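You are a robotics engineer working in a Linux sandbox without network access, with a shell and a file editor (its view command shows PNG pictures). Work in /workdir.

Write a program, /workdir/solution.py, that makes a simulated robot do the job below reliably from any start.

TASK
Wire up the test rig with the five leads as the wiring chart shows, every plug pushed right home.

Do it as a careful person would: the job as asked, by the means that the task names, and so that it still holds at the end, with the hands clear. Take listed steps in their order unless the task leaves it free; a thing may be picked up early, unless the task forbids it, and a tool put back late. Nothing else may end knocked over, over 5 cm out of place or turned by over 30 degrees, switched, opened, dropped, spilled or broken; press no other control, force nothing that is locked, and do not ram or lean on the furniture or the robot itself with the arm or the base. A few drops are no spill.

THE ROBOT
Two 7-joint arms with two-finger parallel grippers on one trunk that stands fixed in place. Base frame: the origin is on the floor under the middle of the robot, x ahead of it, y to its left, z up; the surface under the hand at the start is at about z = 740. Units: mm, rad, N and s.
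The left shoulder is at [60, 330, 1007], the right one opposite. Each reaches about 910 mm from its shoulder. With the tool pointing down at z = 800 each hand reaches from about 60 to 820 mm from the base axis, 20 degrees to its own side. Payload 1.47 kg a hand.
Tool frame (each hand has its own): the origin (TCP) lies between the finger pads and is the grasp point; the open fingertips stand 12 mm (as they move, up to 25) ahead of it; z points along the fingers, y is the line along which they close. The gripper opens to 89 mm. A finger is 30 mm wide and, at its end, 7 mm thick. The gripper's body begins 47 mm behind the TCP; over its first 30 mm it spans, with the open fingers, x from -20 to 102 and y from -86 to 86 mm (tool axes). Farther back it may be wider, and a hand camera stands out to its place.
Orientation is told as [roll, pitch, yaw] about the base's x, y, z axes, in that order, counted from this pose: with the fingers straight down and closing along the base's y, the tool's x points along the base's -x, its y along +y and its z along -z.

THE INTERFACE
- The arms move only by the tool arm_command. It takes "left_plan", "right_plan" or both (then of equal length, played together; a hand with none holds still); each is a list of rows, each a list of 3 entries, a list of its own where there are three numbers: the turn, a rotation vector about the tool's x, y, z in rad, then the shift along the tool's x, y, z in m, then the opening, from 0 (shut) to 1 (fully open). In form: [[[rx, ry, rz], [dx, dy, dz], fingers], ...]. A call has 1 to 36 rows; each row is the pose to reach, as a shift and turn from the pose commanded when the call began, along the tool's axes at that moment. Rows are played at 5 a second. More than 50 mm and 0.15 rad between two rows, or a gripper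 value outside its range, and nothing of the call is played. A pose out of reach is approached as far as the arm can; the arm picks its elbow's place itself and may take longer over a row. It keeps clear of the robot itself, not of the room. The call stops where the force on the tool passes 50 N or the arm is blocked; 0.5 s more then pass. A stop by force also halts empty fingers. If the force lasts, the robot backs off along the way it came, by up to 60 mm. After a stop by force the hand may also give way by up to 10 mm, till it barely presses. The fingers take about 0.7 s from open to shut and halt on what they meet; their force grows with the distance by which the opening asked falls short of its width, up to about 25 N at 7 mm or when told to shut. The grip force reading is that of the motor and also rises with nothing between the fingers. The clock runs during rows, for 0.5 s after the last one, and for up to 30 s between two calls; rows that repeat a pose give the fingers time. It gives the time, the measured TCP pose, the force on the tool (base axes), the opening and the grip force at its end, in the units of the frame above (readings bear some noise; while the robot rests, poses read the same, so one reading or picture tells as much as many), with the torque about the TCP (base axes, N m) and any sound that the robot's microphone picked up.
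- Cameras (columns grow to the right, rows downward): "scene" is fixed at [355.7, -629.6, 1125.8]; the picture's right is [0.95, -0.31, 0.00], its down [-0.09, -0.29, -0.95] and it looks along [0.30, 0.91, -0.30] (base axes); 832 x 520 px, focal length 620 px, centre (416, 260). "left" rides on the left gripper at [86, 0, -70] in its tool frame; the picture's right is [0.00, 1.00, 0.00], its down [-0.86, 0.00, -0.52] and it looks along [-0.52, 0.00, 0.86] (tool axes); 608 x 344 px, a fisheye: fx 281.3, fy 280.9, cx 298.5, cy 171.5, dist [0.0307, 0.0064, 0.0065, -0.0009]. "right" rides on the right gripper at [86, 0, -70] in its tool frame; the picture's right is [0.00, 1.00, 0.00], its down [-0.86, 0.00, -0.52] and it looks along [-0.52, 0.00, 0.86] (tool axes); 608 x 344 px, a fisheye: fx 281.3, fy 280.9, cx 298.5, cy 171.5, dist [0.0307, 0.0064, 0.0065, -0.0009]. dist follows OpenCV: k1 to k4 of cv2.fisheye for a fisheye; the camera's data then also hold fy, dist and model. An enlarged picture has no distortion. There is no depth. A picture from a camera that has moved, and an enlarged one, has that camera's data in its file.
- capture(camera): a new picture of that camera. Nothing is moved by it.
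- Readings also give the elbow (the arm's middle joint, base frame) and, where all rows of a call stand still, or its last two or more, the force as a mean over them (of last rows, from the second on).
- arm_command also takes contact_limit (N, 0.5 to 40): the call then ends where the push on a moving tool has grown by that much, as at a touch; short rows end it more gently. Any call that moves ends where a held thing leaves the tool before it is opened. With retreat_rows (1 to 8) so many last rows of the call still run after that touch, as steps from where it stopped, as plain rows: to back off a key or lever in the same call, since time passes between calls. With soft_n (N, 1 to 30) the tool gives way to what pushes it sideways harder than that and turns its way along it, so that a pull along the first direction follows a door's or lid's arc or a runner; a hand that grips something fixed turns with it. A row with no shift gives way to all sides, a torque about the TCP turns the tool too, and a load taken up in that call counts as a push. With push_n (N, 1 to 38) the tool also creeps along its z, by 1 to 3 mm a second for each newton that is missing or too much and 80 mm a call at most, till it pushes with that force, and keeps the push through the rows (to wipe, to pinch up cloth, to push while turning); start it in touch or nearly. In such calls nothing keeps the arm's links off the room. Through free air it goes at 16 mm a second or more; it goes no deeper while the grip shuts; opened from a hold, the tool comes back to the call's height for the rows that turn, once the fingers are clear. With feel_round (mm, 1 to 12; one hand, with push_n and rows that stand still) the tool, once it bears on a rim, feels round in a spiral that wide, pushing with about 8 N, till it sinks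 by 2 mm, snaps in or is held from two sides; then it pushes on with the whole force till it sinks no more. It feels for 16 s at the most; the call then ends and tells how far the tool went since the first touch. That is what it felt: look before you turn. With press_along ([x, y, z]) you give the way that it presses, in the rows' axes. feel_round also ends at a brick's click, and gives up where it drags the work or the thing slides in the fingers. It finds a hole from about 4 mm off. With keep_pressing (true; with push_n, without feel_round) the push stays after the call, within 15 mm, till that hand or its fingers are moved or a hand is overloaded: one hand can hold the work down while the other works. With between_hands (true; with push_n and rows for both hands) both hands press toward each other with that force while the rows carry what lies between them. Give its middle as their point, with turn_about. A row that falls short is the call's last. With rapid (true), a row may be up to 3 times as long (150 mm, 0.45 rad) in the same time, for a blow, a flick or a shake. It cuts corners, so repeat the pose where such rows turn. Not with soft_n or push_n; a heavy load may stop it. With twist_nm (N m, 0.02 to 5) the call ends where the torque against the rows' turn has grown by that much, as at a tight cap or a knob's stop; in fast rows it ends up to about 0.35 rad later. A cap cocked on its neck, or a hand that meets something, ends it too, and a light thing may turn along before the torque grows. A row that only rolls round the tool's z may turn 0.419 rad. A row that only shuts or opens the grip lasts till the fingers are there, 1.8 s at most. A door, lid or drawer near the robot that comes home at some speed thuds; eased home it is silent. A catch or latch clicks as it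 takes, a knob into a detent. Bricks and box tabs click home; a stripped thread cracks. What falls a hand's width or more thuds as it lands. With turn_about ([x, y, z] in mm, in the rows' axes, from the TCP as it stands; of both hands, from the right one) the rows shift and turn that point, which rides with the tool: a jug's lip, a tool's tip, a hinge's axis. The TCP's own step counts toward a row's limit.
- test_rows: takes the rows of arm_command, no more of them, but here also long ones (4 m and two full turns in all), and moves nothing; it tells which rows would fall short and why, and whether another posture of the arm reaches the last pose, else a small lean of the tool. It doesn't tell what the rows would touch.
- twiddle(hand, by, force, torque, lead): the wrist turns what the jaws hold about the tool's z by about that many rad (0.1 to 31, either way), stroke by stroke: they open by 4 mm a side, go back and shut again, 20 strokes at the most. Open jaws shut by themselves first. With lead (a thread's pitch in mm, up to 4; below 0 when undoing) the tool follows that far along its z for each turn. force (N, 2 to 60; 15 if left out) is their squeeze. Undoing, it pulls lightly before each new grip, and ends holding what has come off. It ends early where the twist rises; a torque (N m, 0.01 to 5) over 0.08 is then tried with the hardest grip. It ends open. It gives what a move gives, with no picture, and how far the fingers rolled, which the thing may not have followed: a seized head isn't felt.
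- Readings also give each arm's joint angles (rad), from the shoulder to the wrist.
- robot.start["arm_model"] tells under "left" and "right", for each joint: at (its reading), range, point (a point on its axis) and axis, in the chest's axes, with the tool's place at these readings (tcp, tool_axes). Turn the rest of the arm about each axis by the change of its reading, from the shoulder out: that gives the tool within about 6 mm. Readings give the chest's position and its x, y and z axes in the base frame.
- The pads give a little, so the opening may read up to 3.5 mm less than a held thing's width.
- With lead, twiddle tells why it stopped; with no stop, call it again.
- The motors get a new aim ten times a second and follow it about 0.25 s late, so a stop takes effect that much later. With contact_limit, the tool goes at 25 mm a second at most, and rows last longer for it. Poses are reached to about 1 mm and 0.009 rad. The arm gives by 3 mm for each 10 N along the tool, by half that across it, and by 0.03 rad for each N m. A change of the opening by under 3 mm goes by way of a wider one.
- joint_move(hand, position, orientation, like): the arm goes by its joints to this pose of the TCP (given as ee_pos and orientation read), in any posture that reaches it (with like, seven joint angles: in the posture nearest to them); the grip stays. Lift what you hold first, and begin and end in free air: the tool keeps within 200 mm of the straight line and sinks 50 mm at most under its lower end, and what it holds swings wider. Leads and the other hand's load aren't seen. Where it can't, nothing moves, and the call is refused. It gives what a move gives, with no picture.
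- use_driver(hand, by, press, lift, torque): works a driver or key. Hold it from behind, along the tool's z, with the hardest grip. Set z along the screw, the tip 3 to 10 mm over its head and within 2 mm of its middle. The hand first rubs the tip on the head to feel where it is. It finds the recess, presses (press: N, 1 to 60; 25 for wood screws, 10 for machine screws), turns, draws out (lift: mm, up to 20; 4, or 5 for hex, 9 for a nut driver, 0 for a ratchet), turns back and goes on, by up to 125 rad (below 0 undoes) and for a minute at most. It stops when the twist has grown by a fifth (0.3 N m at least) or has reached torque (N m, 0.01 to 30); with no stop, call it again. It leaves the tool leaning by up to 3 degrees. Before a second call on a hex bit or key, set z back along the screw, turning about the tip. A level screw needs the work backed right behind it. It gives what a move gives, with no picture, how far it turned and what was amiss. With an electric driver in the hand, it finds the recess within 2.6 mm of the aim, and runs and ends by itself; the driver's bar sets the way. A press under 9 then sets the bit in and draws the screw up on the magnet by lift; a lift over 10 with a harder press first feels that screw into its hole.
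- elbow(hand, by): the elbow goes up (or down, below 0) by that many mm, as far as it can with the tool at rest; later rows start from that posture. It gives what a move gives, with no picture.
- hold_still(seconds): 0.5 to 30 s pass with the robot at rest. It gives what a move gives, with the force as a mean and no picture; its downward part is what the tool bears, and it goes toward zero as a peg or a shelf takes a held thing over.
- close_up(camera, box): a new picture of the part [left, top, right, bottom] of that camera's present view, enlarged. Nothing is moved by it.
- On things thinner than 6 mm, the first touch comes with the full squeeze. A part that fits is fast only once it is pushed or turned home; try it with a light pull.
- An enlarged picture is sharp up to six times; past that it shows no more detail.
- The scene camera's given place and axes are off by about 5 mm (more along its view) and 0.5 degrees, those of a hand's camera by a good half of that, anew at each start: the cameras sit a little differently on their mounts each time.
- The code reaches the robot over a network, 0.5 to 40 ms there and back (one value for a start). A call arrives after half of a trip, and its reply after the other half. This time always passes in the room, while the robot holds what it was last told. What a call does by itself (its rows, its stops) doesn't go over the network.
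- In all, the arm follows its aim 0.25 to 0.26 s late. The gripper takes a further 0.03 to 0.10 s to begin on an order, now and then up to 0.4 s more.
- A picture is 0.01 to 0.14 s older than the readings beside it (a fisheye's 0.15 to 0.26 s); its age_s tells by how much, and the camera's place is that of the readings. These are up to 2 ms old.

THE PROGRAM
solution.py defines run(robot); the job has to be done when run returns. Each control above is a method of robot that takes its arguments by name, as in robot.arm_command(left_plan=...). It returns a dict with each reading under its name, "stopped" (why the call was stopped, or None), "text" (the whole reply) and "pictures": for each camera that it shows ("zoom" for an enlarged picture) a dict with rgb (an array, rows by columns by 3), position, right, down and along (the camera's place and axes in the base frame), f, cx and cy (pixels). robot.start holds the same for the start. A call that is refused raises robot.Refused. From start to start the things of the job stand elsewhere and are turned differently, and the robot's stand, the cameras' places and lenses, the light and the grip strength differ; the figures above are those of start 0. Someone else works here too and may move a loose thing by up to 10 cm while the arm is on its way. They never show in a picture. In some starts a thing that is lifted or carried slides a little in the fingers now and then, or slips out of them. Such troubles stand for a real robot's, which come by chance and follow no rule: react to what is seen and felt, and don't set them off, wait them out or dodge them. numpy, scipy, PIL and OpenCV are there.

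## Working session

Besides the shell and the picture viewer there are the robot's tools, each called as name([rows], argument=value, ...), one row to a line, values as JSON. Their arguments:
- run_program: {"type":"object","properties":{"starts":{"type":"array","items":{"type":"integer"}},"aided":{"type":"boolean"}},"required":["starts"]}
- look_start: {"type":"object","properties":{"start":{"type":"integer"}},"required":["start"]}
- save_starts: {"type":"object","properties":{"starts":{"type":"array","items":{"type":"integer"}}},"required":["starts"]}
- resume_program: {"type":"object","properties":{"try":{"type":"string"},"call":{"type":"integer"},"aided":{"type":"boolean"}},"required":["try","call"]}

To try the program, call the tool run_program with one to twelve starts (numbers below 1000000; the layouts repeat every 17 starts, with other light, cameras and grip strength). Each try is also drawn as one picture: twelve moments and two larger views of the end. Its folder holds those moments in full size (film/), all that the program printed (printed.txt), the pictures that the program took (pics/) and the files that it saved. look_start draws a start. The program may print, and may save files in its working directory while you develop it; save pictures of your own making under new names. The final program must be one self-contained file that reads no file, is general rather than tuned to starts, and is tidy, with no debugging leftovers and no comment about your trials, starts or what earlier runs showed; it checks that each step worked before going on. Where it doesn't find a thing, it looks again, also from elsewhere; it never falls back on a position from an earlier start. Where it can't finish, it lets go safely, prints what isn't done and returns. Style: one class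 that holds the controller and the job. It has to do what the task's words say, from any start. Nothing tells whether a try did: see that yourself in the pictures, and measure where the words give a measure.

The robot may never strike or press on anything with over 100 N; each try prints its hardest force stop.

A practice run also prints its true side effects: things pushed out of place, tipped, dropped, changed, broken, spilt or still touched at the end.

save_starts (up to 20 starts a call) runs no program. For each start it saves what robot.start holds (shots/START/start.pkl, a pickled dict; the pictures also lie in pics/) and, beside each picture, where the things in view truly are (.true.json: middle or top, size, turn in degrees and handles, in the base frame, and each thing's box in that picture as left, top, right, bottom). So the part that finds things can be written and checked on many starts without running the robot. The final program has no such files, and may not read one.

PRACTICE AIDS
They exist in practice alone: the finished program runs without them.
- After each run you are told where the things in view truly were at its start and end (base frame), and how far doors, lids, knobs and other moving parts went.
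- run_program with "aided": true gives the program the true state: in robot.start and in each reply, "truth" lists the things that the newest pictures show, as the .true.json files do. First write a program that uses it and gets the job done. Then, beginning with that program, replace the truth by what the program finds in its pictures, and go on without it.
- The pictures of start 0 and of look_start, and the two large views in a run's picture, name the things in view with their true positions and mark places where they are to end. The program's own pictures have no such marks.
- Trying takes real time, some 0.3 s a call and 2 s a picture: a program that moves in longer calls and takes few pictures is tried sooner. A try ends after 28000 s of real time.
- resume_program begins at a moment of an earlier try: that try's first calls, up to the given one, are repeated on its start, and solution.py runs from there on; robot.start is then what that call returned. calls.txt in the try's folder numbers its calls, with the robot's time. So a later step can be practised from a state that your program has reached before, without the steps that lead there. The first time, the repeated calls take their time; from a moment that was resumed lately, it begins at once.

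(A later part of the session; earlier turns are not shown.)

```bash
cd /workdir; cat src/f_hand.py
```

```text
    # ---------------------------------------------------------------- handling plugs

    def plug_pose(self, hand, plug, height=None, pitch=0.0):
        """A plug's pose in the base frame: where it is, or with its underside at that height."""
        rig, (length, _, thickness) = self.rig[hand], PLUG[plug["kind"]][0]
        if height is None:
            height = SOCKET_HEIGHT - thickness / 2 if "socket" in plug else 0
        axes = axes_of(rig[3] + plug["yaw"], pitch)
        return self.from_rig(rig, np.r_[plug["at"], height + thickness / 2]) + axes[:, 0] * length / 2, axes

    @staticmethod
    def usual_grip(kind):
        """A plug's pose in the tool's frame when it is held as intended."""
        tool = tool_axes(0, GRIP_LEAN)
        tips = np.array([-GRIP_BACK, 0, TIP_GAP - PLUG[kind][0][2] / 2])
        return tool.T @ -tips + (0, 0, FINGER_REACH), tool.T

    @staticmethod
    def tool_pose(grip, origin, axes):
        """The tool's pose that brings a plug held with this grip to that pose."""
        tool = axes @ grip[1].T
        return origin - tool @ grip[0], tool

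    def tool_over(self, hand, plug, height=None, pitch=0.0):
        return self.tool_pose(self.usual_grip(plug["kind"]), *self.plug_pose(hand, plug, height, pitch))

    def approach(self, hand, plug):
        """The tool's poses high over a plug, just over it and at it."""
        tcp, tool = self.tool_over(hand, plug)
        return [(tcp + height * UP, tool) for height in (110, 48, 0)]

    def held_pose(self, hand):
        tcp, tool = self.pose(hand)
        return tcp + tool @ self.grip[0], tool @ self.grip[1]

    def holds(self, hand, kind):
        return self.opening[hand] == 0 and abs(self.state[hand + "_opening"] - PLUG[kind][0][1]) < 1.5

    def hover(self, hand, plug):
        """Bring the open fingers just over a plug. Gives a picture of it."""
        high, low, _ = self.approach(hand, plug)
        if np.linalg.norm(self.aim[hand][0][:2] - high[0][:2]) > 10:
            self.travel(hand, *high, opening=PLUG[plug["kind"]][0][1] + 10, rest=0)
        self.travel(hand, *low, opening=PLUG[plug["kind"]][0][1] + 10, rest=6)
        return self.look(hand, (208, 70, 388, 250))

    def plug_in_socket(self, hand, name, view):
        """The pose of the plug in a socket and how far it is from home; None if none is seen."""
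        home, axes = self.plug_pose(hand, seated(name))
        origin, found, share = self.search_plug(
            view, SOCKETS[name][1], home, axes, (range(-10, 2), (-1, 0, 1), [0]), ([0], [0], (-0.04, 0, 0.04)),
            (2, 1, 0.3, 0.02, 0.02, 0.03), lambda points: points[:, 0] < -1.15)
        print('   socket', name, axes.T @ (origin - home), round(share, 2))  #DBG
        return (origin, found, axes[:, 0] @ (home - origin)) if share > 0.5 else None

    def locate(self, hand, plug):
        """Look at a plug from close by. Gives its pose."""
        kind, view = plug["kind"], self.hover(hand, plug)
        if "socket" in plug:
            found = self.plug_in_socket(hand, plug["socket"], view)
            if found is None:
                raise RuntimeError(f"no plug is seen in {plug['socket']}")
            return found[:2]
        found = self.lying_plug(view, kind, *self.plug_pose(hand, plug))
        if found[2] < 0.85:
            propped = self.propped_plug(view, kind, *self.plug_pose(hand, plug))
            print('   locate', round(found[2], 2), round(propped[2], 2), propped[0][2] - BENCH_Z, turn_of(self.plug_pose(hand, plug)[1].T @ propped[1]))  #DBG
            found = propped if propped[2] > found[2] + 0.1 else found
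        if found[2] < 0.6:
            raise RuntimeError(f"a {kind} plug is not where it was seen")
        return found[:2]

    def pick(self, hand, plug):
        """Take a plug between the fingers, leaving it where it is."""
        kind = plug["kind"]
        origin, axes = self.locate(hand, plug)
        half = np.array([PLUG[kind][0][0] / 2, 0, 0])
        level = axes_of(yaw_of(axes))
        tcp, tool = self.tool_pose(self.usual_grip(kind), origin + (level - axes) @ half, level)
        tcp[2] = max(tcp[2] - 1, self.tool_over(hand, plug)[0][2])
        self.travel(hand, tcp + 42 * UP, tool, rest=0)
        if not self.move(hand, tcp, pace=8, contact_limit=3):
            height = self.pose(hand)[0][2]
            if height > tcp[2] + 4.5:
                raise RuntimeError(f"the fingers met something beside a {kind} plug")
            self.move(hand, np.r_[tcp[:2], height + 0.5])
        self.move(hand, opening=0, rest=2)
        tcp, tool = self.pose(hand)
        self.grip = (tool.T @ (origin + (level - axes) @ half - tcp) * (1, 0, 1), self.usual_grip(kind)[1])
        if not self.holds(hand, kind):
            raise RuntimeError(f"the fingers did not shut on the {kind} plug alone")

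    def see_grip(self, hand, kind):
        """Measure how the plug sits in the fingers. Gives the picture."""
        view = self.look(hand, (223, 180, 373, 330))
        side = PLUG[kind][0][1] / 2 - ROUNDING - 0.3
        freedom = np.array([2, 1, 2, 0.03, 0.08, 0.02])

        def beyond_pads(points):
            return (points[:, 0] > -3.5) | (np.abs(points[:, 1]) < side)

        found = self.held_pose(hand)
        for _ in range(2):
            found = self.fit_plug(view, kind, *found[:2], freedom, beyond_pads)
        if found[2] < 0.85:
            slid = self.search_plug(view, kind, *self.held_pose(hand), (range(-9, 10), [0], range(-6, 7)),
                                    ([0], np.linspace(-0.4, 0.4, 11), [0]), freedom, beyond_pads)
            found = max(found, slid, key=lambda fit: fit[2])
        origin, axes, share = found
        print('   grip', kind, axes.T @ (origin - self.held_pose(hand)[0]), turn_of(self.held_pose(hand)[1].T @ axes) * 100, round(share, 2))  #DBG
        if share < 0.55:
            raise RuntimeError(f"the {kind} plug is not seen in the fingers")
        tcp, tool = self.pose(hand)
        self.grip = (tool.T @ (origin - tcp), tool.T @ axes)
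        return view

    def sits_well(self, kind):
        """Whether the held plug sits so that the fingers stay clear of the rig."""
        tips = self.grip[1].T @ (FINGER_REACH * UP - self.grip[0])
        pitch = turn_of(self.usual_grip(kind)[1].T @ self.grip[1])[1]
        return tips[0] < 2.5 - GRIP_BACK and tips[2] < 2.5 and abs(pitch) < 0.1 + 0.02 * min(self.setbacks, 6)

    def before_socket(self, hand, kind, mouth, gap):
        """The tool's pose with the held plug's nose `gap` before a socket's mouth."""
        axes = axes_of(self.rig[hand][3])
        return self.tool_pose(self.grip, mouth - axes[:, 0] * (PLUG[kind][1][0] + gap), axes)

    def mouth(self, hand, name):
        return self.from_rig(self.rig[hand], (0, SOCKETS[name][0], SOCKET_HEIGHT))

    def sight(self, hand, name):
        """Hold the plug before a socket and measure both in one picture. Gives the socket's mouth."""
        kind, mouth = SOCKETS[name][1], self.mouth(hand, name)
        self.carry(hand, kind, *self.before_socket(hand, kind, mouth, 24), pace=15, rest=6)
        view = self.see_grip(hand, kind)
        if not self.sits_well(kind):
            raise RuntimeError(f"the {kind} plug sits badly in the fingers")
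        seen = self.rim_middle(view, self.rig[hand], name)
        if seen is None or np.linalg.norm(seen - mouth) > 1: print('   mouth', name, None if seen is None else seen - mouth)  #DBG
        return mouth if seen is None else seen

    def nose_from(self, hand, kind, mouth):
        """Where the held plug's tip is, seen from a socket's mouth along the rig's axes."""
        origin, axes = self.held_pose(hand)
        return (origin + axes[:, 0] * PLUG[kind][1][0] - mouth) @ axes_of(self.rig[hand][3])

    def enter(self, hand, kind, mouth):
        """Feed the nose into the socket, making up for the arm's small errors. True once it is in."""
        across = axes_of(self.rig[hand][3]) * (0, 1, 1)
        aim = mouth
        for _ in range(4):
            for _ in range(3):
                self.carry(hand, kind, *self.before_socket(hand, kind, aim, 3), pace=8)
                error = across @ self.nose_from(hand, kind, mouth)
                if np.linalg.norm(error) < 1.2:
                    break
                aim = aim - 0.5 * error
            self.move(hand, *self.before_socket(hand, kind, aim, -4.5), pace=2.5, contact_limit=13)
            nose = self.nose_from(hand, kind, mouth)
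            print('   enter', error, nose)  #DBG
            if nose[0] > 1.4:
                return True
            aim = aim - 0.6 * across @ nose
        return False

    def push_home(self, hand, kind, mouth):
        """Push the plug in to its stop. True if it got there or its catch was heard to take."""
        nose, heard = PLUG[kind][1][0], False
        for excess in (5, 8):
            self.move(hand, *self.before_socket(hand, kind, mouth, -nose - excess), pace=3, rest=2,
                      contact_limit=32)
            heard = heard or "snap" in self.state["text"]
            depth = self.nose_from(hand, kind, mouth)[0]
            print('   home', self.nose_from(hand, kind, mouth) - (nose, 0, 0), self.force(hand), heard)  #DBG
            if heard and depth > nose - 1.2 and self.force(hand)[0] < -10:
                break
        self.move(hand, *self.before_socket(hand, kind, mouth, -depth - 0.5))
        return heard or abs(depth - nose) < 1

    def insert(self, hand, name):
        kind = SOCKETS[name][1]
        for _ in range(3):
            mouth = self.sight(hand, name)
            if self.enter(hand, kind, mouth) and self.push_home(hand, kind, mouth):
                self.wired.add(name)
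                self.let_go(hand)
                return
        raise RuntimeError(f"the plug did not go into {name}")

    def carry(self, hand, kind, position, axes, **options):
        self.travel(hand, position, axes, **options)
        if not self.holds(hand, kind):
            raise RuntimeError(f"the {kind} plug left the fingers")

    def carry_over(self, hand, plug, height, pitch=0.0, **options):
        """Carry the held plug to this height over a place."""
        self.carry(hand, plug["kind"], *self.tool_pose(self.grip, *self.plug_pose(hand, plug, height, pitch)),
                   **options)

    def set_down(self, hand, plug):
        """Lower the held plug onto the place under it and let go."""
        self.move(hand, *self.tool_pose(self.grip, *self.plug_pose(hand, plug, 0.5)), pace=10, contact_limit=3)
        self.let_go(hand)

    def let_go(self, hand):
        """Open the fingers a little and lift them clear."""
        if self.opening[hand] == 0:
            self.move(hand, opening=self.state[hand + "_opening"] + 10, rest=2)
        self.rise(hand, BENCH_Z + 100)

    def check_socket(self, name, hand=None):
        """Look whether the plug is home in its socket, and push it again if it stands out."""
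        plug = seated(name)
        if hand is None:
            hand = self.able_hand(plug, lambda hand: self.approach(hand, plug))
            if hand is None:
                raise RuntimeError(f"no arm reaches {name}")
            self.prepare(hand, self.approach(hand, plug))
        found = self.plug_in_socket(hand, name, self.hover(hand, plug))
        if found is None:
            self.wired.discard(name)
            self.pictures.clear()
        elif found[2] < 1.8:
            self.checked.add(name)
        else:
            self.pick(hand, plug)
            self.push_home(hand, plug["kind"], self.mouth(hand, name))
            self.let_go(hand)
```

```bash
cd /workdir; cat src/g_plan.py; cat src/dbg.py src/t_run.py
```

```text
    # ---------------------------------------------------------------- planning

    @staticmethod
    def trailing(lead, side, goal, sweep):
        """Where a lead's other plug comes to lie when the one on this side is taken to the goal:
        over the bench (sweep None) or hoisted. None if the two would cross."""
        other, toward = lead["ends"][1 - side], 2 * side - 1
        if "socket" in other:
            return other if sweep is None and "socket" in goal else None
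        if sweep is None:
            ahead, aside = (other["at"] - goal["at"]) * (1, toward)
            if aside < 35 or "socket" in lead["ends"][side]:
                return None
            aside = np.clip(aside + 0.25 * max(-ahead, 0), 55, 122)
            ahead = 0.28 * ahead if ahead > 0 else max(0.65 * ahead - 5, -100)
        else:
            ahead, aside = -0.3 * sweep - (40 if "socket" in goal else 20), 56 + 0.53 * sweep
        yaw = toward * (0.008 * (aside - 56) + 0.006 * max(-ahead - 20, 0))
        return plug_at(goal["kind"], goal["at"] + (ahead, toward * aside), yaw)

    def options(self, leads):
        """The ways in which the leads may come to lie, beginning with the present ones, and the
        moves between them. A lead is put aside once at most before it is wired."""
        layouts, moves = [dict(lead, owner=owner) for owner, lead in enumerate(leads)], []

        def offer(source, side, goal, sweep, result=None):
            lead = layouts[source]
            other = self.trailing(lead, side, goal, sweep)
            if other is None or "hidden" in lead["ends"][side] or not self.in_reach(lead["ends"][side], goal):
                return
            after = self.layout([goal, other][::1 - 2 * side])
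            if result is None:
                layouts.append(dict(after, owner=lead["owner"]))
            moves.append({"source": source, "result": len(layouts) - 1 if result is None else result,
                          "lead": lead, "side": side, "goal": goal, "sweep": sweep, "after": after})

        for owner, lead in enumerate(leads):
            kind, first = lead["ends"][0]["kind"], len(layouts)
            if lead["done"]:
                continue
            for side, plug in enumerate(lead["ends"]):
                for x, aside in itertools.product((-190, -125, -65), (-160, -80, -40, 0, 40, 80, 160)):
                    if np.hypot(x - plug["at"][0], aside) > 30:
                        offer(owner, side, plug_at(kind, (x, plug["at"][1] + aside)), None)
                for y in range(-540 - 50 * side, 1 - 50 * side, 50):
                    offer(owner, side, plug_at(kind, (LANDING_X - 15, y)), 0.0)
            sources = [owner, *range(first, len(layouts))]
            for pair in CHART:
                if pair == lead["pair"] or (lead["pair"] is None and SOCKETS[pair[0]][1] == kind
                                            and not self.wired & set(pair)):
                    layouts.append(dict(self.layout([seated(name) for name in pair]), owner=owner))
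                    for source, side, sweep in itertools.product(sources, (0, 1), (None, *SWEEPS)):
                        offer(source, side, seated(pair[side]), sweep, len(layouts) - 1)
        return layouts, moves

    def in_reach(self, *plugs):
        """Whether, by a rough rule, one hand gets to all of these plugs."""
        places = self.from_rig(self.rig["left"], [(*plug["at"], 0) for plug in plugs])[:, :2]
        return any(np.linalg.norm(places - SHOULDER[hand], axis=1).max() < REACH for hand in HANDS)

    @staticmethod
    def gauge(layouts):
        """A function that gives the least distance of some places from each of the layouts."""
        corner, size = np.array([MAP_X[0], MAP_Y[0]]), np.diff([MAP_X, MAP_Y]).ravel() // 2
        fields = np.zeros((*size, len(layouts)), np.uint8)
        for index, layout in enumerate(layouts):
            lines = [layout["course"]] + [around(end, [(-22, 0), (-11, -7), (11, -7), (22, 0), (11, 7), (-11, 7),
                                                       (-22, 0)]) for end in layout["ends"]]
            free = cv2.polylines(np.ones(size, np.uint8), [np.int32((line - corner)[:, ::-1] / 2) for line in lines],
                                 False, 0)
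            fields[..., index] = np.minimum(2 * cv2.distanceTransform(free, cv2.DIST_L2, 3), 255)

        def gap(places):
            cells = np.clip(((places - corner) / 2).astype(int), 0, size - 1)
            return fields[cells[:, 0], cells[:, 1]].min(axis=0).astype(float)

        return gap

    @staticmethod
    def footprint(plug):
        """The places that a plug and the open fingers beside it cover."""
        return around(plug, [(20, 0), *itertools.product((-22, -14, -6, 2, 10), (-21, -11, 0, 11, 21))])

    def awkwardness(self, plug):
        """What it costs to take a plug there, apart from the other leads."""
        (x, y), yaw = plug["at"], plug["yaw"]
        by_rig = x + 10 * abs(np.cos(yaw)) + 36 * abs(np.sin(yaw))
        return (6 * ramp(y, 30, 5) + 6 * ramp(y, -630, -595) + 4 * ramp(x, -240, -205) + 6 * ramp(by_rig, 5, -8)
                + 3 * ramp(abs(yaw), 2, 0.7) + 4 * sum(np.linalg.norm(plug["at"] - at) < 12 for at in self.misses))

    def costs(self, layouts, moves, count):
        """The cost of each move by itself, and what each layout of another lead adds to it."""
        gap = self.gauge(layouts)
        fixed = np.array([layout["pair"] is not None for layout in layouts])
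        done = np.array([layout["done"] for layout in layouts])
        owners = np.array([layout["owner"] for layout in layouts])
        pairs = np.array([CHART.index(layout["pair"]) if layout["pair"] else -1 for layout in layouts])
        spans = np.array([[end["at"][1] for end in layout["ends"]] for layout in layouts])
        part = np.linspace(0, 1, 16)[:, None]

        @functools.cache
        def taking(source, side):
            lead = layouts[source]
            plug, loose = lead["ends"][side], lead["pair"] is None
            above = ((np.arange(len(layouts)) >= count) | (fixed & loose)).astype(float)
            above[list(lead["under"])] = list(lead["under"].values())
            cost = above * (gap(lead["course"]) < 5) * np.where(fixed, 1.5, 5)
            if "socket" in plug:
                return 7, cost
            near = gap(self.footprint(plug))
            enclosed = done & loose & (plug["at"][0] > -135) & (np.prod(spans - plug["at"][1], axis=1) < 0)
            return self.awkwardness(plug), cost + 6 * enclosed + np.where(fixed, 14 * ramp(near, 4, 14),
                                                                          (3 + 5 * above) * ramp(near, 3, 7))

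        def leaving(plug, course):
            near = gap(self.footprint(plug))
            return np.where(fixed, 12 * ramp(near, 4, 20) + 3 * (gap(course[:5]) < 8), 7 * ramp(near, 4, 18))

        own, added = np.zeros(len(moves)), np.zeros((len(moves), len(layouts)))
        for index, move in enumerate(moves):
            lead, side, after, sweep = move["lead"], move["side"], move["after"], move["sweep"]
            plug, goal, other = lead["ends"][side], move["goal"], after["ends"][1 - side]
            wiring = "socket" in goal
            base, cost = taking(move["source"], side)
            cost = cost + 0.5 * (fixed & ~done) + (1 if wiring else 3) * ~fixed * (gap(after["course"]) < 8)
            if wiring:
                cost = np.where(pairs == CHART.index(after["pair"]), np.inf, cost)
            else:
                base += 2 + 0.3 * self.awkwardness(goal)
                cost = cost + 0.3 * leaving(goal, after["course"][::1 - 2 * side])
            if "socket" not in other:
                base += (1 if wiring else 0.3) * self.awkwardness(other)
                cost = cost + (1 if wiring else 0.3) * leaving(other, after["course"][::2 * side - 1])
                if sweep is None:
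                    start = lead["ends"][1 - side]["at"]
                    halfway = (free_course(lead["ends"]) + after["course"]) / 2
                    base += 0.003 * np.linalg.norm(goal["at"] - plug["at"]) + 2 * ("hidden" in lead["ends"][1 - side])
                    cost = cost + 2 * (gap(halfway) < 5) + 3 * fixed * (not wiring) * (
                        gap(plug["at"] + part * (goal["at"] - plug["at"])) < 20)
                else:
                    start = np.array([LANDING_X - 55, goal["at"][1] + (2 * side - 1) * (sweep + 20)])
                    base += 1 + 0.002 * sweep
                cost = cost + 4 * ramp(gap(start + part[3:] * (other["at"] - start)), 10, 22)
            own[index], added[index] = base, np.where(owners == lead["owner"], 0, cost)
        return own, added

    @staticmethod
    def first_move(layouts, moves, own, added, count):
        """Beam search for the cheapest order of moves that wires the most. Gives its first move."""
        owner, source, result = np.array([(move["lead"]["owner"], move["source"], move["result"]) for move in moves]).T
        unfinished = np.array([not layout["done"] for layout in layouts])
        states, totals, firsts = np.arange(count)[None], np.zeros(1), None
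        best = (np.inf, None)
        for step in range(count + 3):
            rows, chosen = np.nonzero((states[:, owner] == source) & np.isfinite(own))
            states = states[rows]
            totals = totals[rows] + (own[chosen] + added[chosen[:, None], states].sum(axis=1)) * (1 + 0.02 * step)
            firsts = chosen if firsts is None else firsts[rows]
            states[np.arange(len(rows)), owner[chosen]] = result[chosen]
            left = unfinished[states].sum(axis=1)
            order = np.argsort(totals)[:np.isfinite(totals).sum()]
            keep = []
            for level in np.unique(left[order]):
                group = order[left[order] == level][:4000]
                group = group[np.sort(np.unique(states[group] @ 1024 ** np.arange(count), return_index=True)[1])]
                keep.extend(group[:600])
                if level < unfinished[:count].sum():
                    best = min(best, (totals[group[0]] + 100 * level, firsts[group[0]]))
            states, totals, firsts = states[keep], totals[keep], firsts[keep]
        print('  plan', round(float(best[0]), 1), end='')  #DBG
        return best[1]

    def path(self, move):
        """The poses through which a move takes its plug, as (plug, height, pitch)."""
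        side, goal, sweep = move["side"], move["goal"], move["sweep"]
        plug, other = move["lead"]["ends"][side], move["lead"]["ends"][1 - side]
        kind, toward = plug["kind"], 2 * side - 1
        end = plug_at(kind, (LANDING_X, goal["at"][1])) if "socket" in goal else goal
        if sweep is None:
            height = CARRY if "socket" in goal else SKIM
            return [(plug, height, 0), (end, height, 0)]
        start = plug_at(kind, (LANDING_X, plug["at"][1])) if "socket" in plug else plug
        top = plug_at(kind, np.clip(other["at"] + (60, -25 * toward), (-130, -590), (-45, -20)))
        drop = plug_at(kind, (end["at"][0] + 15, end["at"][1] + toward * sweep))
        return [(start, SKIM - 2, 0), (top, TOUCHDOWN, HOIST_TILT), (top, HOISTED, HOIST_TILT),
                (drop, HOISTED, HOIST_TILT), (drop, TOUCHDOWN, HOIST_TILT), (end, CARRY, 0)]

    def route(self, hand, move):
        """The tool's poses during a move."""
        return (self.approach(hand, move["lead"]["ends"][move["side"]])
                + [self.tool_over(hand, *stop) for stop in self.path(move)] + self.approach(hand, move["goal"])[::-1])

    def able_hand(self, plug, route):
        """The hand that gets through the poses that `route` gives for it with the least strain."""
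        for hand in HANDS if plug["at"][1] > -480 else HANDS[::-1]:
            if self.best_posture(hand, route(hand)) is not None:
                return hand
        return None

    def next_move(self, leads):
        """The first move of the best plan that an arm can begin, with that hand; or None."""
        layouts, moves = self.options(leads)
        if not moves:
            return None
        own, added = self.costs(layouts, moves, len(leads))
        own += self.chance.uniform(0, 0.7 * max(self.setbacks - 4, 0), len(own))
        for _ in range(25):
            index = self.first_move(layouts, moves, own, added, len(leads))
            if index is None:
                break
            move = moves[index]
            plug = move["lead"]["ends"][move["side"]]
            hand = self.able_hand(plug, lambda hand: self.route(hand, move))
            if hand:
                return dict(move, hand=hand)
            own[index] = np.inf
            if not self.able_hand(plug, lambda hand: self.approach(hand, plug)):
                own[[other["lead"]["ends"][other["side"]] is plug for other in moves]] = np.inf
        return None

    # ---------------------------------------------------------------- the job

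    def make_move(self, move, leads):
        """Take a plug and put it into a socket or on another place of the bench."""
        hand, goal, plug = move["hand"], move["goal"], move["lead"]["ends"][move["side"]]
        touched = np.r_[move["lead"]["course"][:, 1], move["after"]["course"][:, 1]]
        self.pictures = {y: picture for y, picture in self.pictures.items() if y in SURVEY_Y
                         and not move["lead"]["under"] and not touched.min() - 150 < y < touched.max() + 150}
        self.prepare(hand, self.route(hand, move))
        try:
            self.pick(hand, plug)
        except RuntimeError:
            self.misses.append(plug["at"])
            self.checked.discard(plug.get("socket"))
            raise
        try:
            for stop in self.path(move):
                self.carry_over(hand, *stop, pace=22, rest=4 * (stop[1] == HOISTED), eased=stop[1] >= TOUCHDOWN)
                self.wired.discard(plug.get("socket"))
            if "socket" not in goal:
                self.set_down(hand, goal)
                return
            self.insert(hand, goal["socket"])
        except RuntimeError:
            self.checked.clear()
            if self.holds(hand, plug["kind"]):
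                self.put_back(move, leads)
            raise
        self.check_socket(goal["socket"], hand)
        if move["after"]["done"]:
            self.setbacks = 0

    def put_back(self, move, leads):
        """Set the held plug down on the clearest place near the hand."""
        hand, kind = move["hand"], move["goal"]["kind"]
        x, y, z = self.to_rig(self.rig[hand], self.held_pose(hand)[0])
        gap = self.gauge([lead for index, lead in enumerate(leads) if index != move["source"]]
                         + [self.layout([move["after"]["ends"][1 - move["side"]]] * 2)])
        spots = [plug_at(kind, (ahead, np.clip(y + aside, -590, 0)))
                 for ahead in (-55, -75, -95) for aside in range(-40, 41, 10)]
        spot = max(spots, key=lambda spot: min(gap(self.footprint(spot)).min(), 20) - 0.05 * abs(spot["at"][1] - y))
        if x > LANDING_X + 10:
            self.move(hand, self.aim[hand][0] - 25 * axes_of(self.rig[hand][3])[:, 0], pace=8)
        for height in (max(z, CARRY), SKIM):
            self.carry_over(hand, spot, height, pace=20)
        self.set_down(hand, spot)

    def step(self):
        """Do the next thing that the job needs. False if there is nothing that can be done."""
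        doubtful = [name for name in USED if name in self.wired - self.checked]
        if doubtful:
            self.check_socket(doubtful[0])
            return True
        self.survey(SURVEY_Y)
        leads = self.find_leads()
        if len(leads) < len(CHART) or any("hidden" in end for lead in leads if lead["pair"] for end in lead["ends"]):
            self.survey(SECOND_Y, 250, 0.0)
            leads = self.find_leads()
        print('t', self.state['t'], ' '.join(l['ends'][0]['kind'][0] + ''.join('(W)' if 'socket' in e else '(%d,%d,%d%s)' % (*e['at'], np.degrees(e['yaw']), '?' * ('hidden' in e)) for e in l['ends']) + ''.join('<%s%.1f' % (leads[u]['ends'][0]['kind'][0], w) for u, w in l['under'].items() if w) for l in leads if not l['done']))  #DBG
        move = self.next_move(leads)
        if move is None:
            if self.pictures.keys() >= set(SECOND_Y):
                return False
            self.survey(SECOND_Y, 250, 0.0)
            return True
        print(' MOVE', move['hand'], move['goal']['kind'], move['lead']['ends'][move['side']]['at'].round(), '->', move['goal'].get('socket', move['goal']['at'].round()), move['sweep'], 'expect', move['after']['ends'][1 - move['side']]['at'].round())  #DBG
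        self.setbacks += 1
        self.make_move(move, leads)
        return True

    def recover(self):
        """Let go, and bring an arm that is not parked back into a known posture."""
        self.pictures.clear()
        for hand in HANDS:
            self.let_go(hand)

    def wire_up(self):
        self.find_rig()
        if not self.calibrate("right", self.rig["left"]):
            raise RuntimeError("the right camera did not find the sockets")
        inspected = False
        for _ in range(120):
            if (self.wired & self.checked).issuperset(USED):
                if inspected:
                    break
                inspected = True
                self.checked.clear()
            try:
                if not self.step():
                    break
            except RuntimeError as trouble:
                print("Trying again:", trouble)
                self.recover()
            if self.state['t'] > 1500: break  #DBG
        for hand in HANDS:
            self.park(hand)

import pickle as _pk, time as _time, builtins as _bi, traceback as _tb
np.set_printoptions(precision=2, suppress=True, linewidth=170)
_N = [0]
def print(*a, **k):
    with open('dbg.txt', 'a') as f: _bi.print(*a, file=f, **k)
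_look = Wiring.look
def _look2(self, hand, box):
    import inspect
    v = _look(self, hand, box)
    tag = [f.function for f in inspect.stack()[1:5]]
    d = dict(tag=tag, hand=hand, raw=dict(v["raw"], rgb=cv2.imencode('.png', v["rgb"].astype(np.uint8))[1]), mount=self.mount[hand].copy(), rig=self.rig.get(hand), t=self.state["t"], truth=getattr(self, 'last_truth', None), wired=set(self.wired), grip=self.grip, call=self.robot.calls)
    with open('log.pkl', 'ab') as f: _pk.dump(d, f)
    if tag[0] != 'look_from': print('   [look', _N[0], tag[0], 'call', self.robot.calls, ']')
    _N[0] += 1
    return v
Wiring.look = _look2
class _Spy:
    def __init__(s, r): s.r = r; s.start = r.start; s.Refused = r.Refused; s.owner = None; s.calls = 0
    def __getattr__(s, n):
        f = getattr(s.r, n)
        def g(**kw):
            s.calls += 1
            out = f(**kw)
            if 'truth' in out and s.owner is not None and n == 'close_up': s.owner.last_truth = out['truth']
            if n != 'close_up':
                extra = [x for x in out['text'].split('\n') if not x.startswith(('t:', 'left_', 'right_', 'chest', 'left joints', 'right joints', 'stops so', 'hardest'))]
                if extra: print('      >', out.get('t'), s.calls, n, [x[:90] for x in extra])
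            return out
        return g

def run(robot):
    spy = _Spy(robot); w = Wiring(spy); spy.owner = w
    try:
        w.wire_up()
    except Exception:
        print(_tb.format_exc()); _bi.print(_tb.format_exc()[-200:])
    _bi.print('wired', len(w.wired), 'looks', _N[0])
```

```bash
cd /workdir; cat src/e_survey.py src/d_plug.py
```

```text
    @staticmethod
    def bench_grid(height):
        """The points of the bench map, one a millimetre, in the rig's frame."""
        x, y = np.meshgrid(np.arange(MAP_X[0], MAP_X[1]), np.arange(MAP_Y[0], MAP_Y[1]), indexing="ij")
        return np.stack([x, y, np.full(x.shape, height)], axis=-1).astype(float)

    @staticmethod
    def on_map(image, points):
        """Samples of a bench map at a 2-D array of places (x, y)."""
        return sample(image, np.asarray(points)[..., 1::-1] - (MAP_Y[0], MAP_X[0]))

    def colour_maps(self, view, rig, height):
        """Maps from 0 to 1 of what looks like a plug or a cable of each kind at that height."""
        grid = self.bench_grid(height)
        pixels = project(view, self.from_rig(rig, grid))
        seen = inside(view, pixels, 1)
        image = sample(view["rgb"], pixels)
        mat = seen & (grid[..., 0] > -240) & (grid[..., 0] < -10) & (grid[..., 1] > -590) & (grid[..., 1] < 50)
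        clipped = image > 252
        image *= 100 / np.median(image[mat], axis=0)
        image = np.where(clipped, 1.08 * image.max(axis=-1, keepdims=True), image)
        grey = np.where(seen & (grid[..., 0] < -6), image.mean(axis=-1), 100)
        bench = cv2.medianBlur(np.clip(grey, 0, 255).astype(np.uint8), 51) + np.float32(5)
        red, green, blue = np.moveaxis(image / bench[..., None], -1, 0)
        least, most = np.minimum(red, blue), np.maximum(red, blue)
        maps = {"warm": np.maximum((red - blue - 0.15) / 0.2 * np.clip((green - blue) / 0.08, 0, 1),
                                   (np.minimum(red, green) - 1.01) / 0.08),
                "white": (least - 0.99) / 0.08,
                "power": (red - green - 2 * np.maximum(green - blue - 0.06, 0) - 0.1) / 0.25,
                "motor": (0.72 - most) / 0.15,
                "signal": (blue - red - 0.1) / 0.25, "seen": 1}
        return {name: (np.clip(values, 0, 1) * seen).astype(np.float32) for name, values in maps.items()}

    def find_plugs(self, view, rig, y):
        """The plugs that lie on the bench in the part of it that the survey picture at y covers."""
        maps = self.colour_maps(view, rig, 8)
        grid = self.bench_grid(0)[::2, ::2, :2]
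        wanted = ((grid[..., 0] > -275) & (grid[..., 0] < -18)
                  & (np.abs(np.clip(grid[..., 1], SURVEY_Y[-1], SURVEY_Y[0]) - y) < 125))
        yaws = np.linspace(-np.pi, np.pi, 40, endpoint=False)
        ahead = heading(yaws)
        guesses = []
        for kind, ((length, width, height), (nose, _, _)) in PLUG.items():
            body = cv2.GaussianBlur(maps["white" if kind == "signal" else "warm"], (0, 0), 1.5)
            cable = cv2.GaussianBlur(cv2.dilate(maps[kind], np.ones((3, 3))), (0, 0), 1.0)
            thick = cv2.GaussianBlur(body, (0, 0), 4)[::2, ::2] > 0.55
            places = grid[thick & wanted]
            if not len(places):
                continue

            def mean(image, *spots):
                return np.mean([self.on_map(image, places[:, None] + x * ahead + y * ahead[:, ::-1] * (-1, 1))
                                for x, y in spots], axis=0)

            side, back = width / 2 - 3, -length / 2
            filled = mean(body, *itertools.product((-9, 0, 9), (-side, side)), (nose / 2 - back, 0))
            free = 1 - mean(body, *itertools.product((-6, 6), (-side - 10, side + 10)), (nose + 6 - back, 0),
                            (back - 9, side + 2), (back - 9, -side - 2))
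            scores = filled * free * mean(cable, (back - 7, 0), (back - 12, 0), (back - 19, 0))
            while scores.max() > 0.35:
                index, turn = np.unravel_index(scores.argmax(), scores.shape)
                origin = np.r_[places[index] + ahead[turn] * length / 2, height / 2]
                guesses.append((scores.max(), kind, places[index], origin, yaws[turn]))
                scores[np.linalg.norm(places - places[index], axis=1) < 12] = 0
        plugs = []
        for score, kind, place, origin, yaw in sorted(guesses, key=lambda guess: -guess[0]):
            if all(np.linalg.norm(place - plug["at"]) > 16 or plug["quality"] < score + 0.8 for plug in plugs):
                origin, axes, share = self.lying_plug(view, kind, self.from_rig(rig, origin), axes_of(rig[3] + yaw))
                middle = self.to_rig(rig, origin - axes[:, 0] * PLUG[kind][0][0] / 2)
                if share > 0.55 and share + score > 1.25:
                    plugs.append(plug_at(kind, middle[:2], wrapped(yaw_of(axes) - rig[3]), quality=share + score))
        return plugs

    def trace_cable(self, cable, plug, others):
        """Follow a plug's cable over its colour map. Gives {key of another plug: (score, path to
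        it)}, and under None the best path of a cable's length that ends anywhere."""
        def boot(plug):
            return around(plug, (-22, 0))

        turns = np.linspace(-0.16, 0.16, 9)
        paths, headings = boot(plug)[None, None], np.array([plug["yaw"] + np.pi])
        bends, scores, ends = np.zeros(1), np.zeros(1), {}
        for step in range(1, CABLE_STEPS + 6):
            bends = np.clip(0.7 * bends[:, None] + turns, -0.35, 0.35)
            headings = headings[:, None] + bends
            places = paths[:, -1, None] + 5 * heading(headings)
            scores = scores[:, None] + self.on_map(cable, places) - 12 * turns ** 2
            order = np.argsort(-scores, axis=None)
            cells = np.c_[places.reshape(-1, 2) / 2.5, headings.ravel() / 0.15].round() @ (1e6, 1e3, 1)
            keep = order[np.sort(np.unique(cells[order], return_index=True)[1])[:400]]
            paths = np.concatenate([paths[keep // len(turns)], places.reshape(-1, 1, 2)[keep]], axis=1)
            bends, headings, scores = bends.ravel()[keep], headings.ravel()[keep], scores.ravel()[keep]
            if step == CABLE_STEPS:
                ends[None] = (scores[0] / step, paths[0])
            for key, other in others.items() if step >= 40 else ():
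                values = (scores - np.linalg.norm(paths[:, -1] - boot(other), axis=1)
                          - 8 * np.abs(wrapped(headings - other["yaw"])) - 1.5 * abs(step - CABLE_STEPS)) / step
                if values.max() > ends.get(key, (-np.inf,))[0]:
                    ends[key] = (values.max(), paths[values.argmax()])
        return ends

    # ---------------------------------------------------------------- surveying the bench

    def survey(self, stations, height=282, pitch=0.1):
        """Take those of the pictures at these stations that are missing or out of date."""
        rig = self.rig["left"]
        here = self.to_rig(rig, self.aim["left"][0])[1]
        for y in sorted(set(stations) - set(self.pictures), reverse=bool(here > SURVEY_Y[1])):
            self.make_room("left")
            position = self.from_rig(rig, (-146 + 370 * (pitch - 0.1), y, height))
            options = [tool_axes(rig[3] + yaw, pitch) for yaw in (0, -0.15, 0.15, -0.3, 0.3)]
            axes = next((axes for axes in options if self.within_easy_reach("left", [(position, axes)])),
                        options[0])
            view = self.look_from("left", position, axes, (158, 0, 438, 280), MAX_OPENING)
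            self.pictures[y] = {"maps": self.colour_maps(view, rig, 3), "plugs": self.find_plugs(view, rig, y)}

    def loose_plugs(self):
        plugs = []
        for plug in sorted((plug for picture in self.pictures.values() for plug in picture["plugs"]),
                           key=lambda plug: -plug["quality"]):
            room = sum(kind == plug["kind"] for name, (_, kind) in SOCKETS.items()
                       if name in USED and name not in self.wired)
            if (sum(other["kind"] == plug["kind"] for other in plugs) < room
                    and all(np.linalg.norm(plug["at"] - other["at"]) > (15 if plug["quality"] > 1.6 else 24)
                            for other in plugs)):
                plugs.append(plug)
        return plugs

    def mosaic(self):
        """The colour maps of the survey pictures, joined."""
        layers = [picture["maps"] for picture in self.pictures.values()]
        best = np.argmax([picture["maps"]["seen"] * (1000 - np.abs(np.arange(*MAP_Y) - y))
                          for y, picture in self.pictures.items()], axis=0)
        return {kind: np.choose(best, [layer[kind] for layer in layers]) for kind in PLUG}

    def find_leads(self):
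        """How the leads lie: each one's left and right end, its course, the pair of sockets that
        it is plugged into (or None) and how far it lies under each of the others."""
        maps, plugs = self.mosaic(), dict(enumerate(self.loose_plugs()))
        begun = {name: pair for pair in CHART for name in pair if self.wired & set(pair) == {name}}
        plugs.update((name, seated(name)) for name in begun)
        links = []
        for key, plug in plugs.items():
            cable = cv2.GaussianBlur(maps[plug["kind"]], (0, 0), 1.0)
            ridge = (cable - 0.6 * cv2.GaussianBlur(cable, (0, 0), 5.0)) / 0.75
            others = {i: other for i, other in plugs.items() if i != key and other["kind"] == plug["kind"]
                      and not (i in begun and key in begun)}
            for other, (score, path) in self.trace_cable(ridge, plug, others).items():
                rank = 0.1 * (key in begun) - 0.8 if other is None else score + 0.4 * (key in begun or other in begun)
                links.append((rank, key, other, path))
        leads = [self.layout([seated(name) for name in pair]) for pair in CHART if self.wired.issuperset(pair)]
        unwired = [SOCKETS[pair[0]][1] for pair in CHART if not self.wired & set(pair)]
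        for _, key, other, path in sorted(links, key=lambda link: -link[0]):
            socket = next((name for name in (key, other) if name in begun), None)
            if key not in plugs or other not in [None, *plugs] or not (socket or plugs[key]["kind"] in unwired):
                continue
            steps = np.diff(path, axis=0)
            yaws = np.unwrap(np.arctan2(steps[:, 1], steps[:, 0]))
            first = plugs.pop(key)
            second = plugs.pop(other, None) or plug_at(first["kind"], path[-1] + 22 * heading(yaws[-1]),
                                                       wrapped(yaws[-1]), hidden=True)
            if socket:
                order = 1 if (key == socket) == (socket == begun[socket][0]) else -1
            else:
                order = 1 if yaws[-1] > yaws[0] else -1
                unwired.remove(first["kind"])
            leads.append(self.layout([first, second][::order], path[::order]))
        for (i, first), (j, second) in itertools.combinations(enumerate(leads), 2):
            verdicts = [] if first["pair"] or second["pair"] else self.crossings(first, second, maps)
            if verdicts:
                first["under"][j], second["under"][i] = 1 - np.mean(verdicts), np.mean(verdicts)
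        return leads

    @staticmethod
    def layout(ends, course=None):
        sockets = {end.get("socket") for end in ends}
        return {"ends": ends, "course": free_course(ends) if course is None else course, "under": {},
                "pair": next((pair for pair in CHART if sockets & set(pair)), None), "done": None not in sockets}

    def crossings(self, first, second, maps):
        """For each crossing of two leads, whether the first is the one on top."""
        courses = [evenly(np.vstack([around(lead["ends"][0], (24, 0)), lead["course"], around(lead["ends"][1], (24, 0))]))
                   for lead in (first, second)]
        offsets = courses[0][:, None] - courses[1]
        nearest = np.linalg.norm(offsets, axis=-1).argmin(axis=1)
        offset, along = offsets[np.arange(len(nearest)), nearest], np.gradient(courses[1], axis=0)[nearest]
        side = offset[:, 0] * along[:, 1] > offset[:, 1] * along[:, 0]
        verdicts = []
        for crossing in np.flatnonzero((side[1:] != side[:-1]) & (np.linalg.norm(offset[1:], axis=1) < 2.5)):
            unbroken = []
            for lead, course, index in zip((first, second), courses, (crossing, nearest[crossing])):
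                from_tip = min(index, len(course) - index)
                colour = cv2.dilate(maps[lead["ends"][0]["kind"]], np.ones((3, 3)))
                shown = self.on_map(colour, course[None, max(index - 6, 0):index + 7]).min()
                unbroken.append(0.5 if from_tip < 42 else shown - 0.001 * from_tip)
            verdicts.append(unbroken[0] > unbroken[1])
        return verdicts

    # ---------------------------------------------------------------- seeing plugs

    @staticmethod
    def outline(view, kind, origin, axes, usable=None):
        """Points of a plug's silhouette (in its own frame, one rounding radius inside its
        surface) and their outward directions in the picture."""
        (length, width, height), (nose, nose_width, nose_height) = PLUG[kind]
        boxes = [(-length, 0, width, height, ROUNDING), (-2, nose, nose_width, nose_height, ROUNDING / 2),
                 (-length - 14, -length, 8.6, 8.6, 0)]
        hulls = []
        for back, front, wide, high, radius in boxes:
            corners = np.array(list(itertools.product(
                (back + radius, front - radius), (radius - wide / 2, wide / 2 - radius),
                (radius - high / 2, high / 2 - radius))))
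            pixels = project(view, origin + corners @ axes.T).astype(np.float32)
            order = cv2.convexHull(pixels, returnPoints=False).ravel()
            hulls.append((corners[order], pixels[order], radius))
        scale = view["f"] / np.linalg.norm(origin - view["position"])
        found = []
        for index, (corners, pixels, radius) in enumerate(hulls[:2]):
            for a, b in zip(range(len(corners)), np.roll(range(len(corners)), -1)):
                run = pixels[b] - pixels[a]
                count = int(np.linalg.norm(run) / scale / 0.8)
                for part in (np.arange(count) + 0.5) / max(count, 1):
                    normal = np.array([run[1], -run[0]]) / np.linalg.norm(run)
                    pixel = pixels[a] + part * run + normal * radius * scale
                    if all(cv2.pointPolygonTest(hull, pixel.tolist(), True) < -(edge + 0.4) * scale
                           for other, (_, hull, edge) in enumerate(hulls) if other != index):
                        found.append([*(corners[a] + part * (corners[b] - corners[a])), *normal, radius])
        found = np.array(found)
        if usable is not None:
            found = found[usable(found[:, :3])]
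        return found[:, :3], found[:, 3:5], found[:, 5]

    @staticmethod
    def on_outline(view, outline, origin, axes):
        """The pixels of an outline at one pose or a stack of poses, and pixels per mm there."""
        points, normals, radii = outline
        points = origin[..., None, :] + points @ np.swapaxes(axes, -1, -2)
        scale = view["f"] / ((points - view["position"]) @ view["axes"][2])
        return project(view, points) + normals * (radii * scale)[..., None], scale

    def fit_plug(self, view, kind, origin, axes, freedom, usable=None):
        """Fit a plug's pose to the edges in a picture. `freedom` holds the expected errors along
        and about the plug's axes. Gives the pose and the share of the outline that was found."""
        def posed(values):
            return origin + axes @ (values[:3] * freedom[:3]), axes @ turned(values[3:] * freedom[3:])

        values = np.zeros(6)
        pixel = np.linalg.norm(origin - view["position"]) / view["f"]  # in mm
        for reach in (2.0, 1.2, 0.8, 0.6):
            outline = self.outline(view, kind, *posed(values), usable)
            normals = outline[1]
            pixels, scale = self.on_outline(view, outline, *posed(values))
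            steps = np.linspace(-1, 1, 41) * (reach + 2 * pixel)
            colours = sample(view["rgb"], pixels[:, None] + normals[:, None] * (scale[:, None] * steps)[..., None])
            blur = max(0.12, 0.5 * pixel) / (steps[1] - steps[0])
            slopes = gaussian_filter1d(np.sqrt(colours), blur, axis=1, order=1, mode="nearest")
            strength = np.linalg.norm(slopes, axis=-1) * blur
            peak = (strength * np.exp(-0.7 * (steps / steps[-1]) ** 2)).argmax(axis=1)
            crest = np.where(np.abs(np.arange(41) - peak[:, None]) <= 1.5 * blur + 1, strength, 0) ** 3 + 1e-12
            edges = pixels + normals * (scale * (crest @ steps) / crest.sum(axis=1))[:, None]
            weight = np.minimum(strength[np.arange(len(peak)), peak] / 0.35, 1)
            noise = 0.1 + 0.4 * pixel

            def misses(values):
                return ((self.on_outline(view, outline, *posed(values))[0] - edges) * normals).sum(axis=1) / scale

            for _ in range(4):
                miss = misses(values)
                slope = np.transpose([misses(values + step) - miss for step in np.eye(6) * 0.01]) / 0.01
                trust = weight / (1 + (miss / (noise * reach / 0.6)) ** 2) ** 2 / noise ** 2 / 4
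                values = values - np.linalg.solve((slope.T * trust) @ slope + np.eye(6),
                                                  (slope.T * trust) @ miss + values)
        self.dbg = (edges, pixels, weight, misses(values), noise)
        return *posed(values), np.mean(weight * (np.abs(misses(values)) < 0.15 + 1.6 * pixel))

    def search_plug(self, view, kind, origin, axes, shifts, turns, freedom, usable=None):
        """Fit a plug, beginning with whichever of these shifts and turns about its body's middle
        (in its own frame) puts its outline on the strongest edges."""
        blurred = cv2.GaussianBlur(np.sqrt(view["rgb"]), (0, 0),
                                   0.5 * view["f"] / np.linalg.norm(origin - view["position"]))
        half = np.array([PLUG[kind][0][0] / 2, 0, 0])
        middles = origin + (np.array(list(itertools.product(*shifts))) - half) @ axes.T
        best = (-1, None, None)
        for turn in itertools.product(*turns):
            trial = axes @ turned(turn)
            outline = self.outline(view, kind, origin + (trial - axes) @ half, trial, usable)
            pixels, scale = self.on_outline(view, outline, middles + trial @ half, trial)
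            step = outline[1] * scale[..., None]
            contrast = np.linalg.norm(sample(blurred, pixels + step) - sample(blurred, pixels - step), axis=-1)
            scores = np.sqrt(contrast).mean(axis=1)
            if scores.max() > best[0]:
                best = (scores.max(), middles[scores.argmax()] + trial @ half, trial)
        return self.fit_plug(view, kind, *best[1:], np.array(freedom), usable)

    def lying_plug(self, view, kind, origin, axes):
        """Fit a plug that lies flat within a few millimetres of this pose."""
        return self.search_plug(view, kind, origin, axes, (range(-4, 5), range(-4, 5), [0]),
                                ([0], [0], np.linspace(-0.24, 0.24, 9)), (3, 3, 0.4, 0.03, 0.03, 0.1))

    def propped_plug(self, view, kind, origin, axes):
        """Fit a plug that may lean on a cable."""
        return self.search_plug(view, kind, origin, axes, (range(-6, 7), range(-5, 6), (1, 4, 7)),
                                ((-0.4, 0, 0.4), (-0.2, 0, 0.2), (-0.2, -0.1, 0, 0.1, 0.2)),
                                (3, 3, 2, 0.3, 0.15, 0.1))
```

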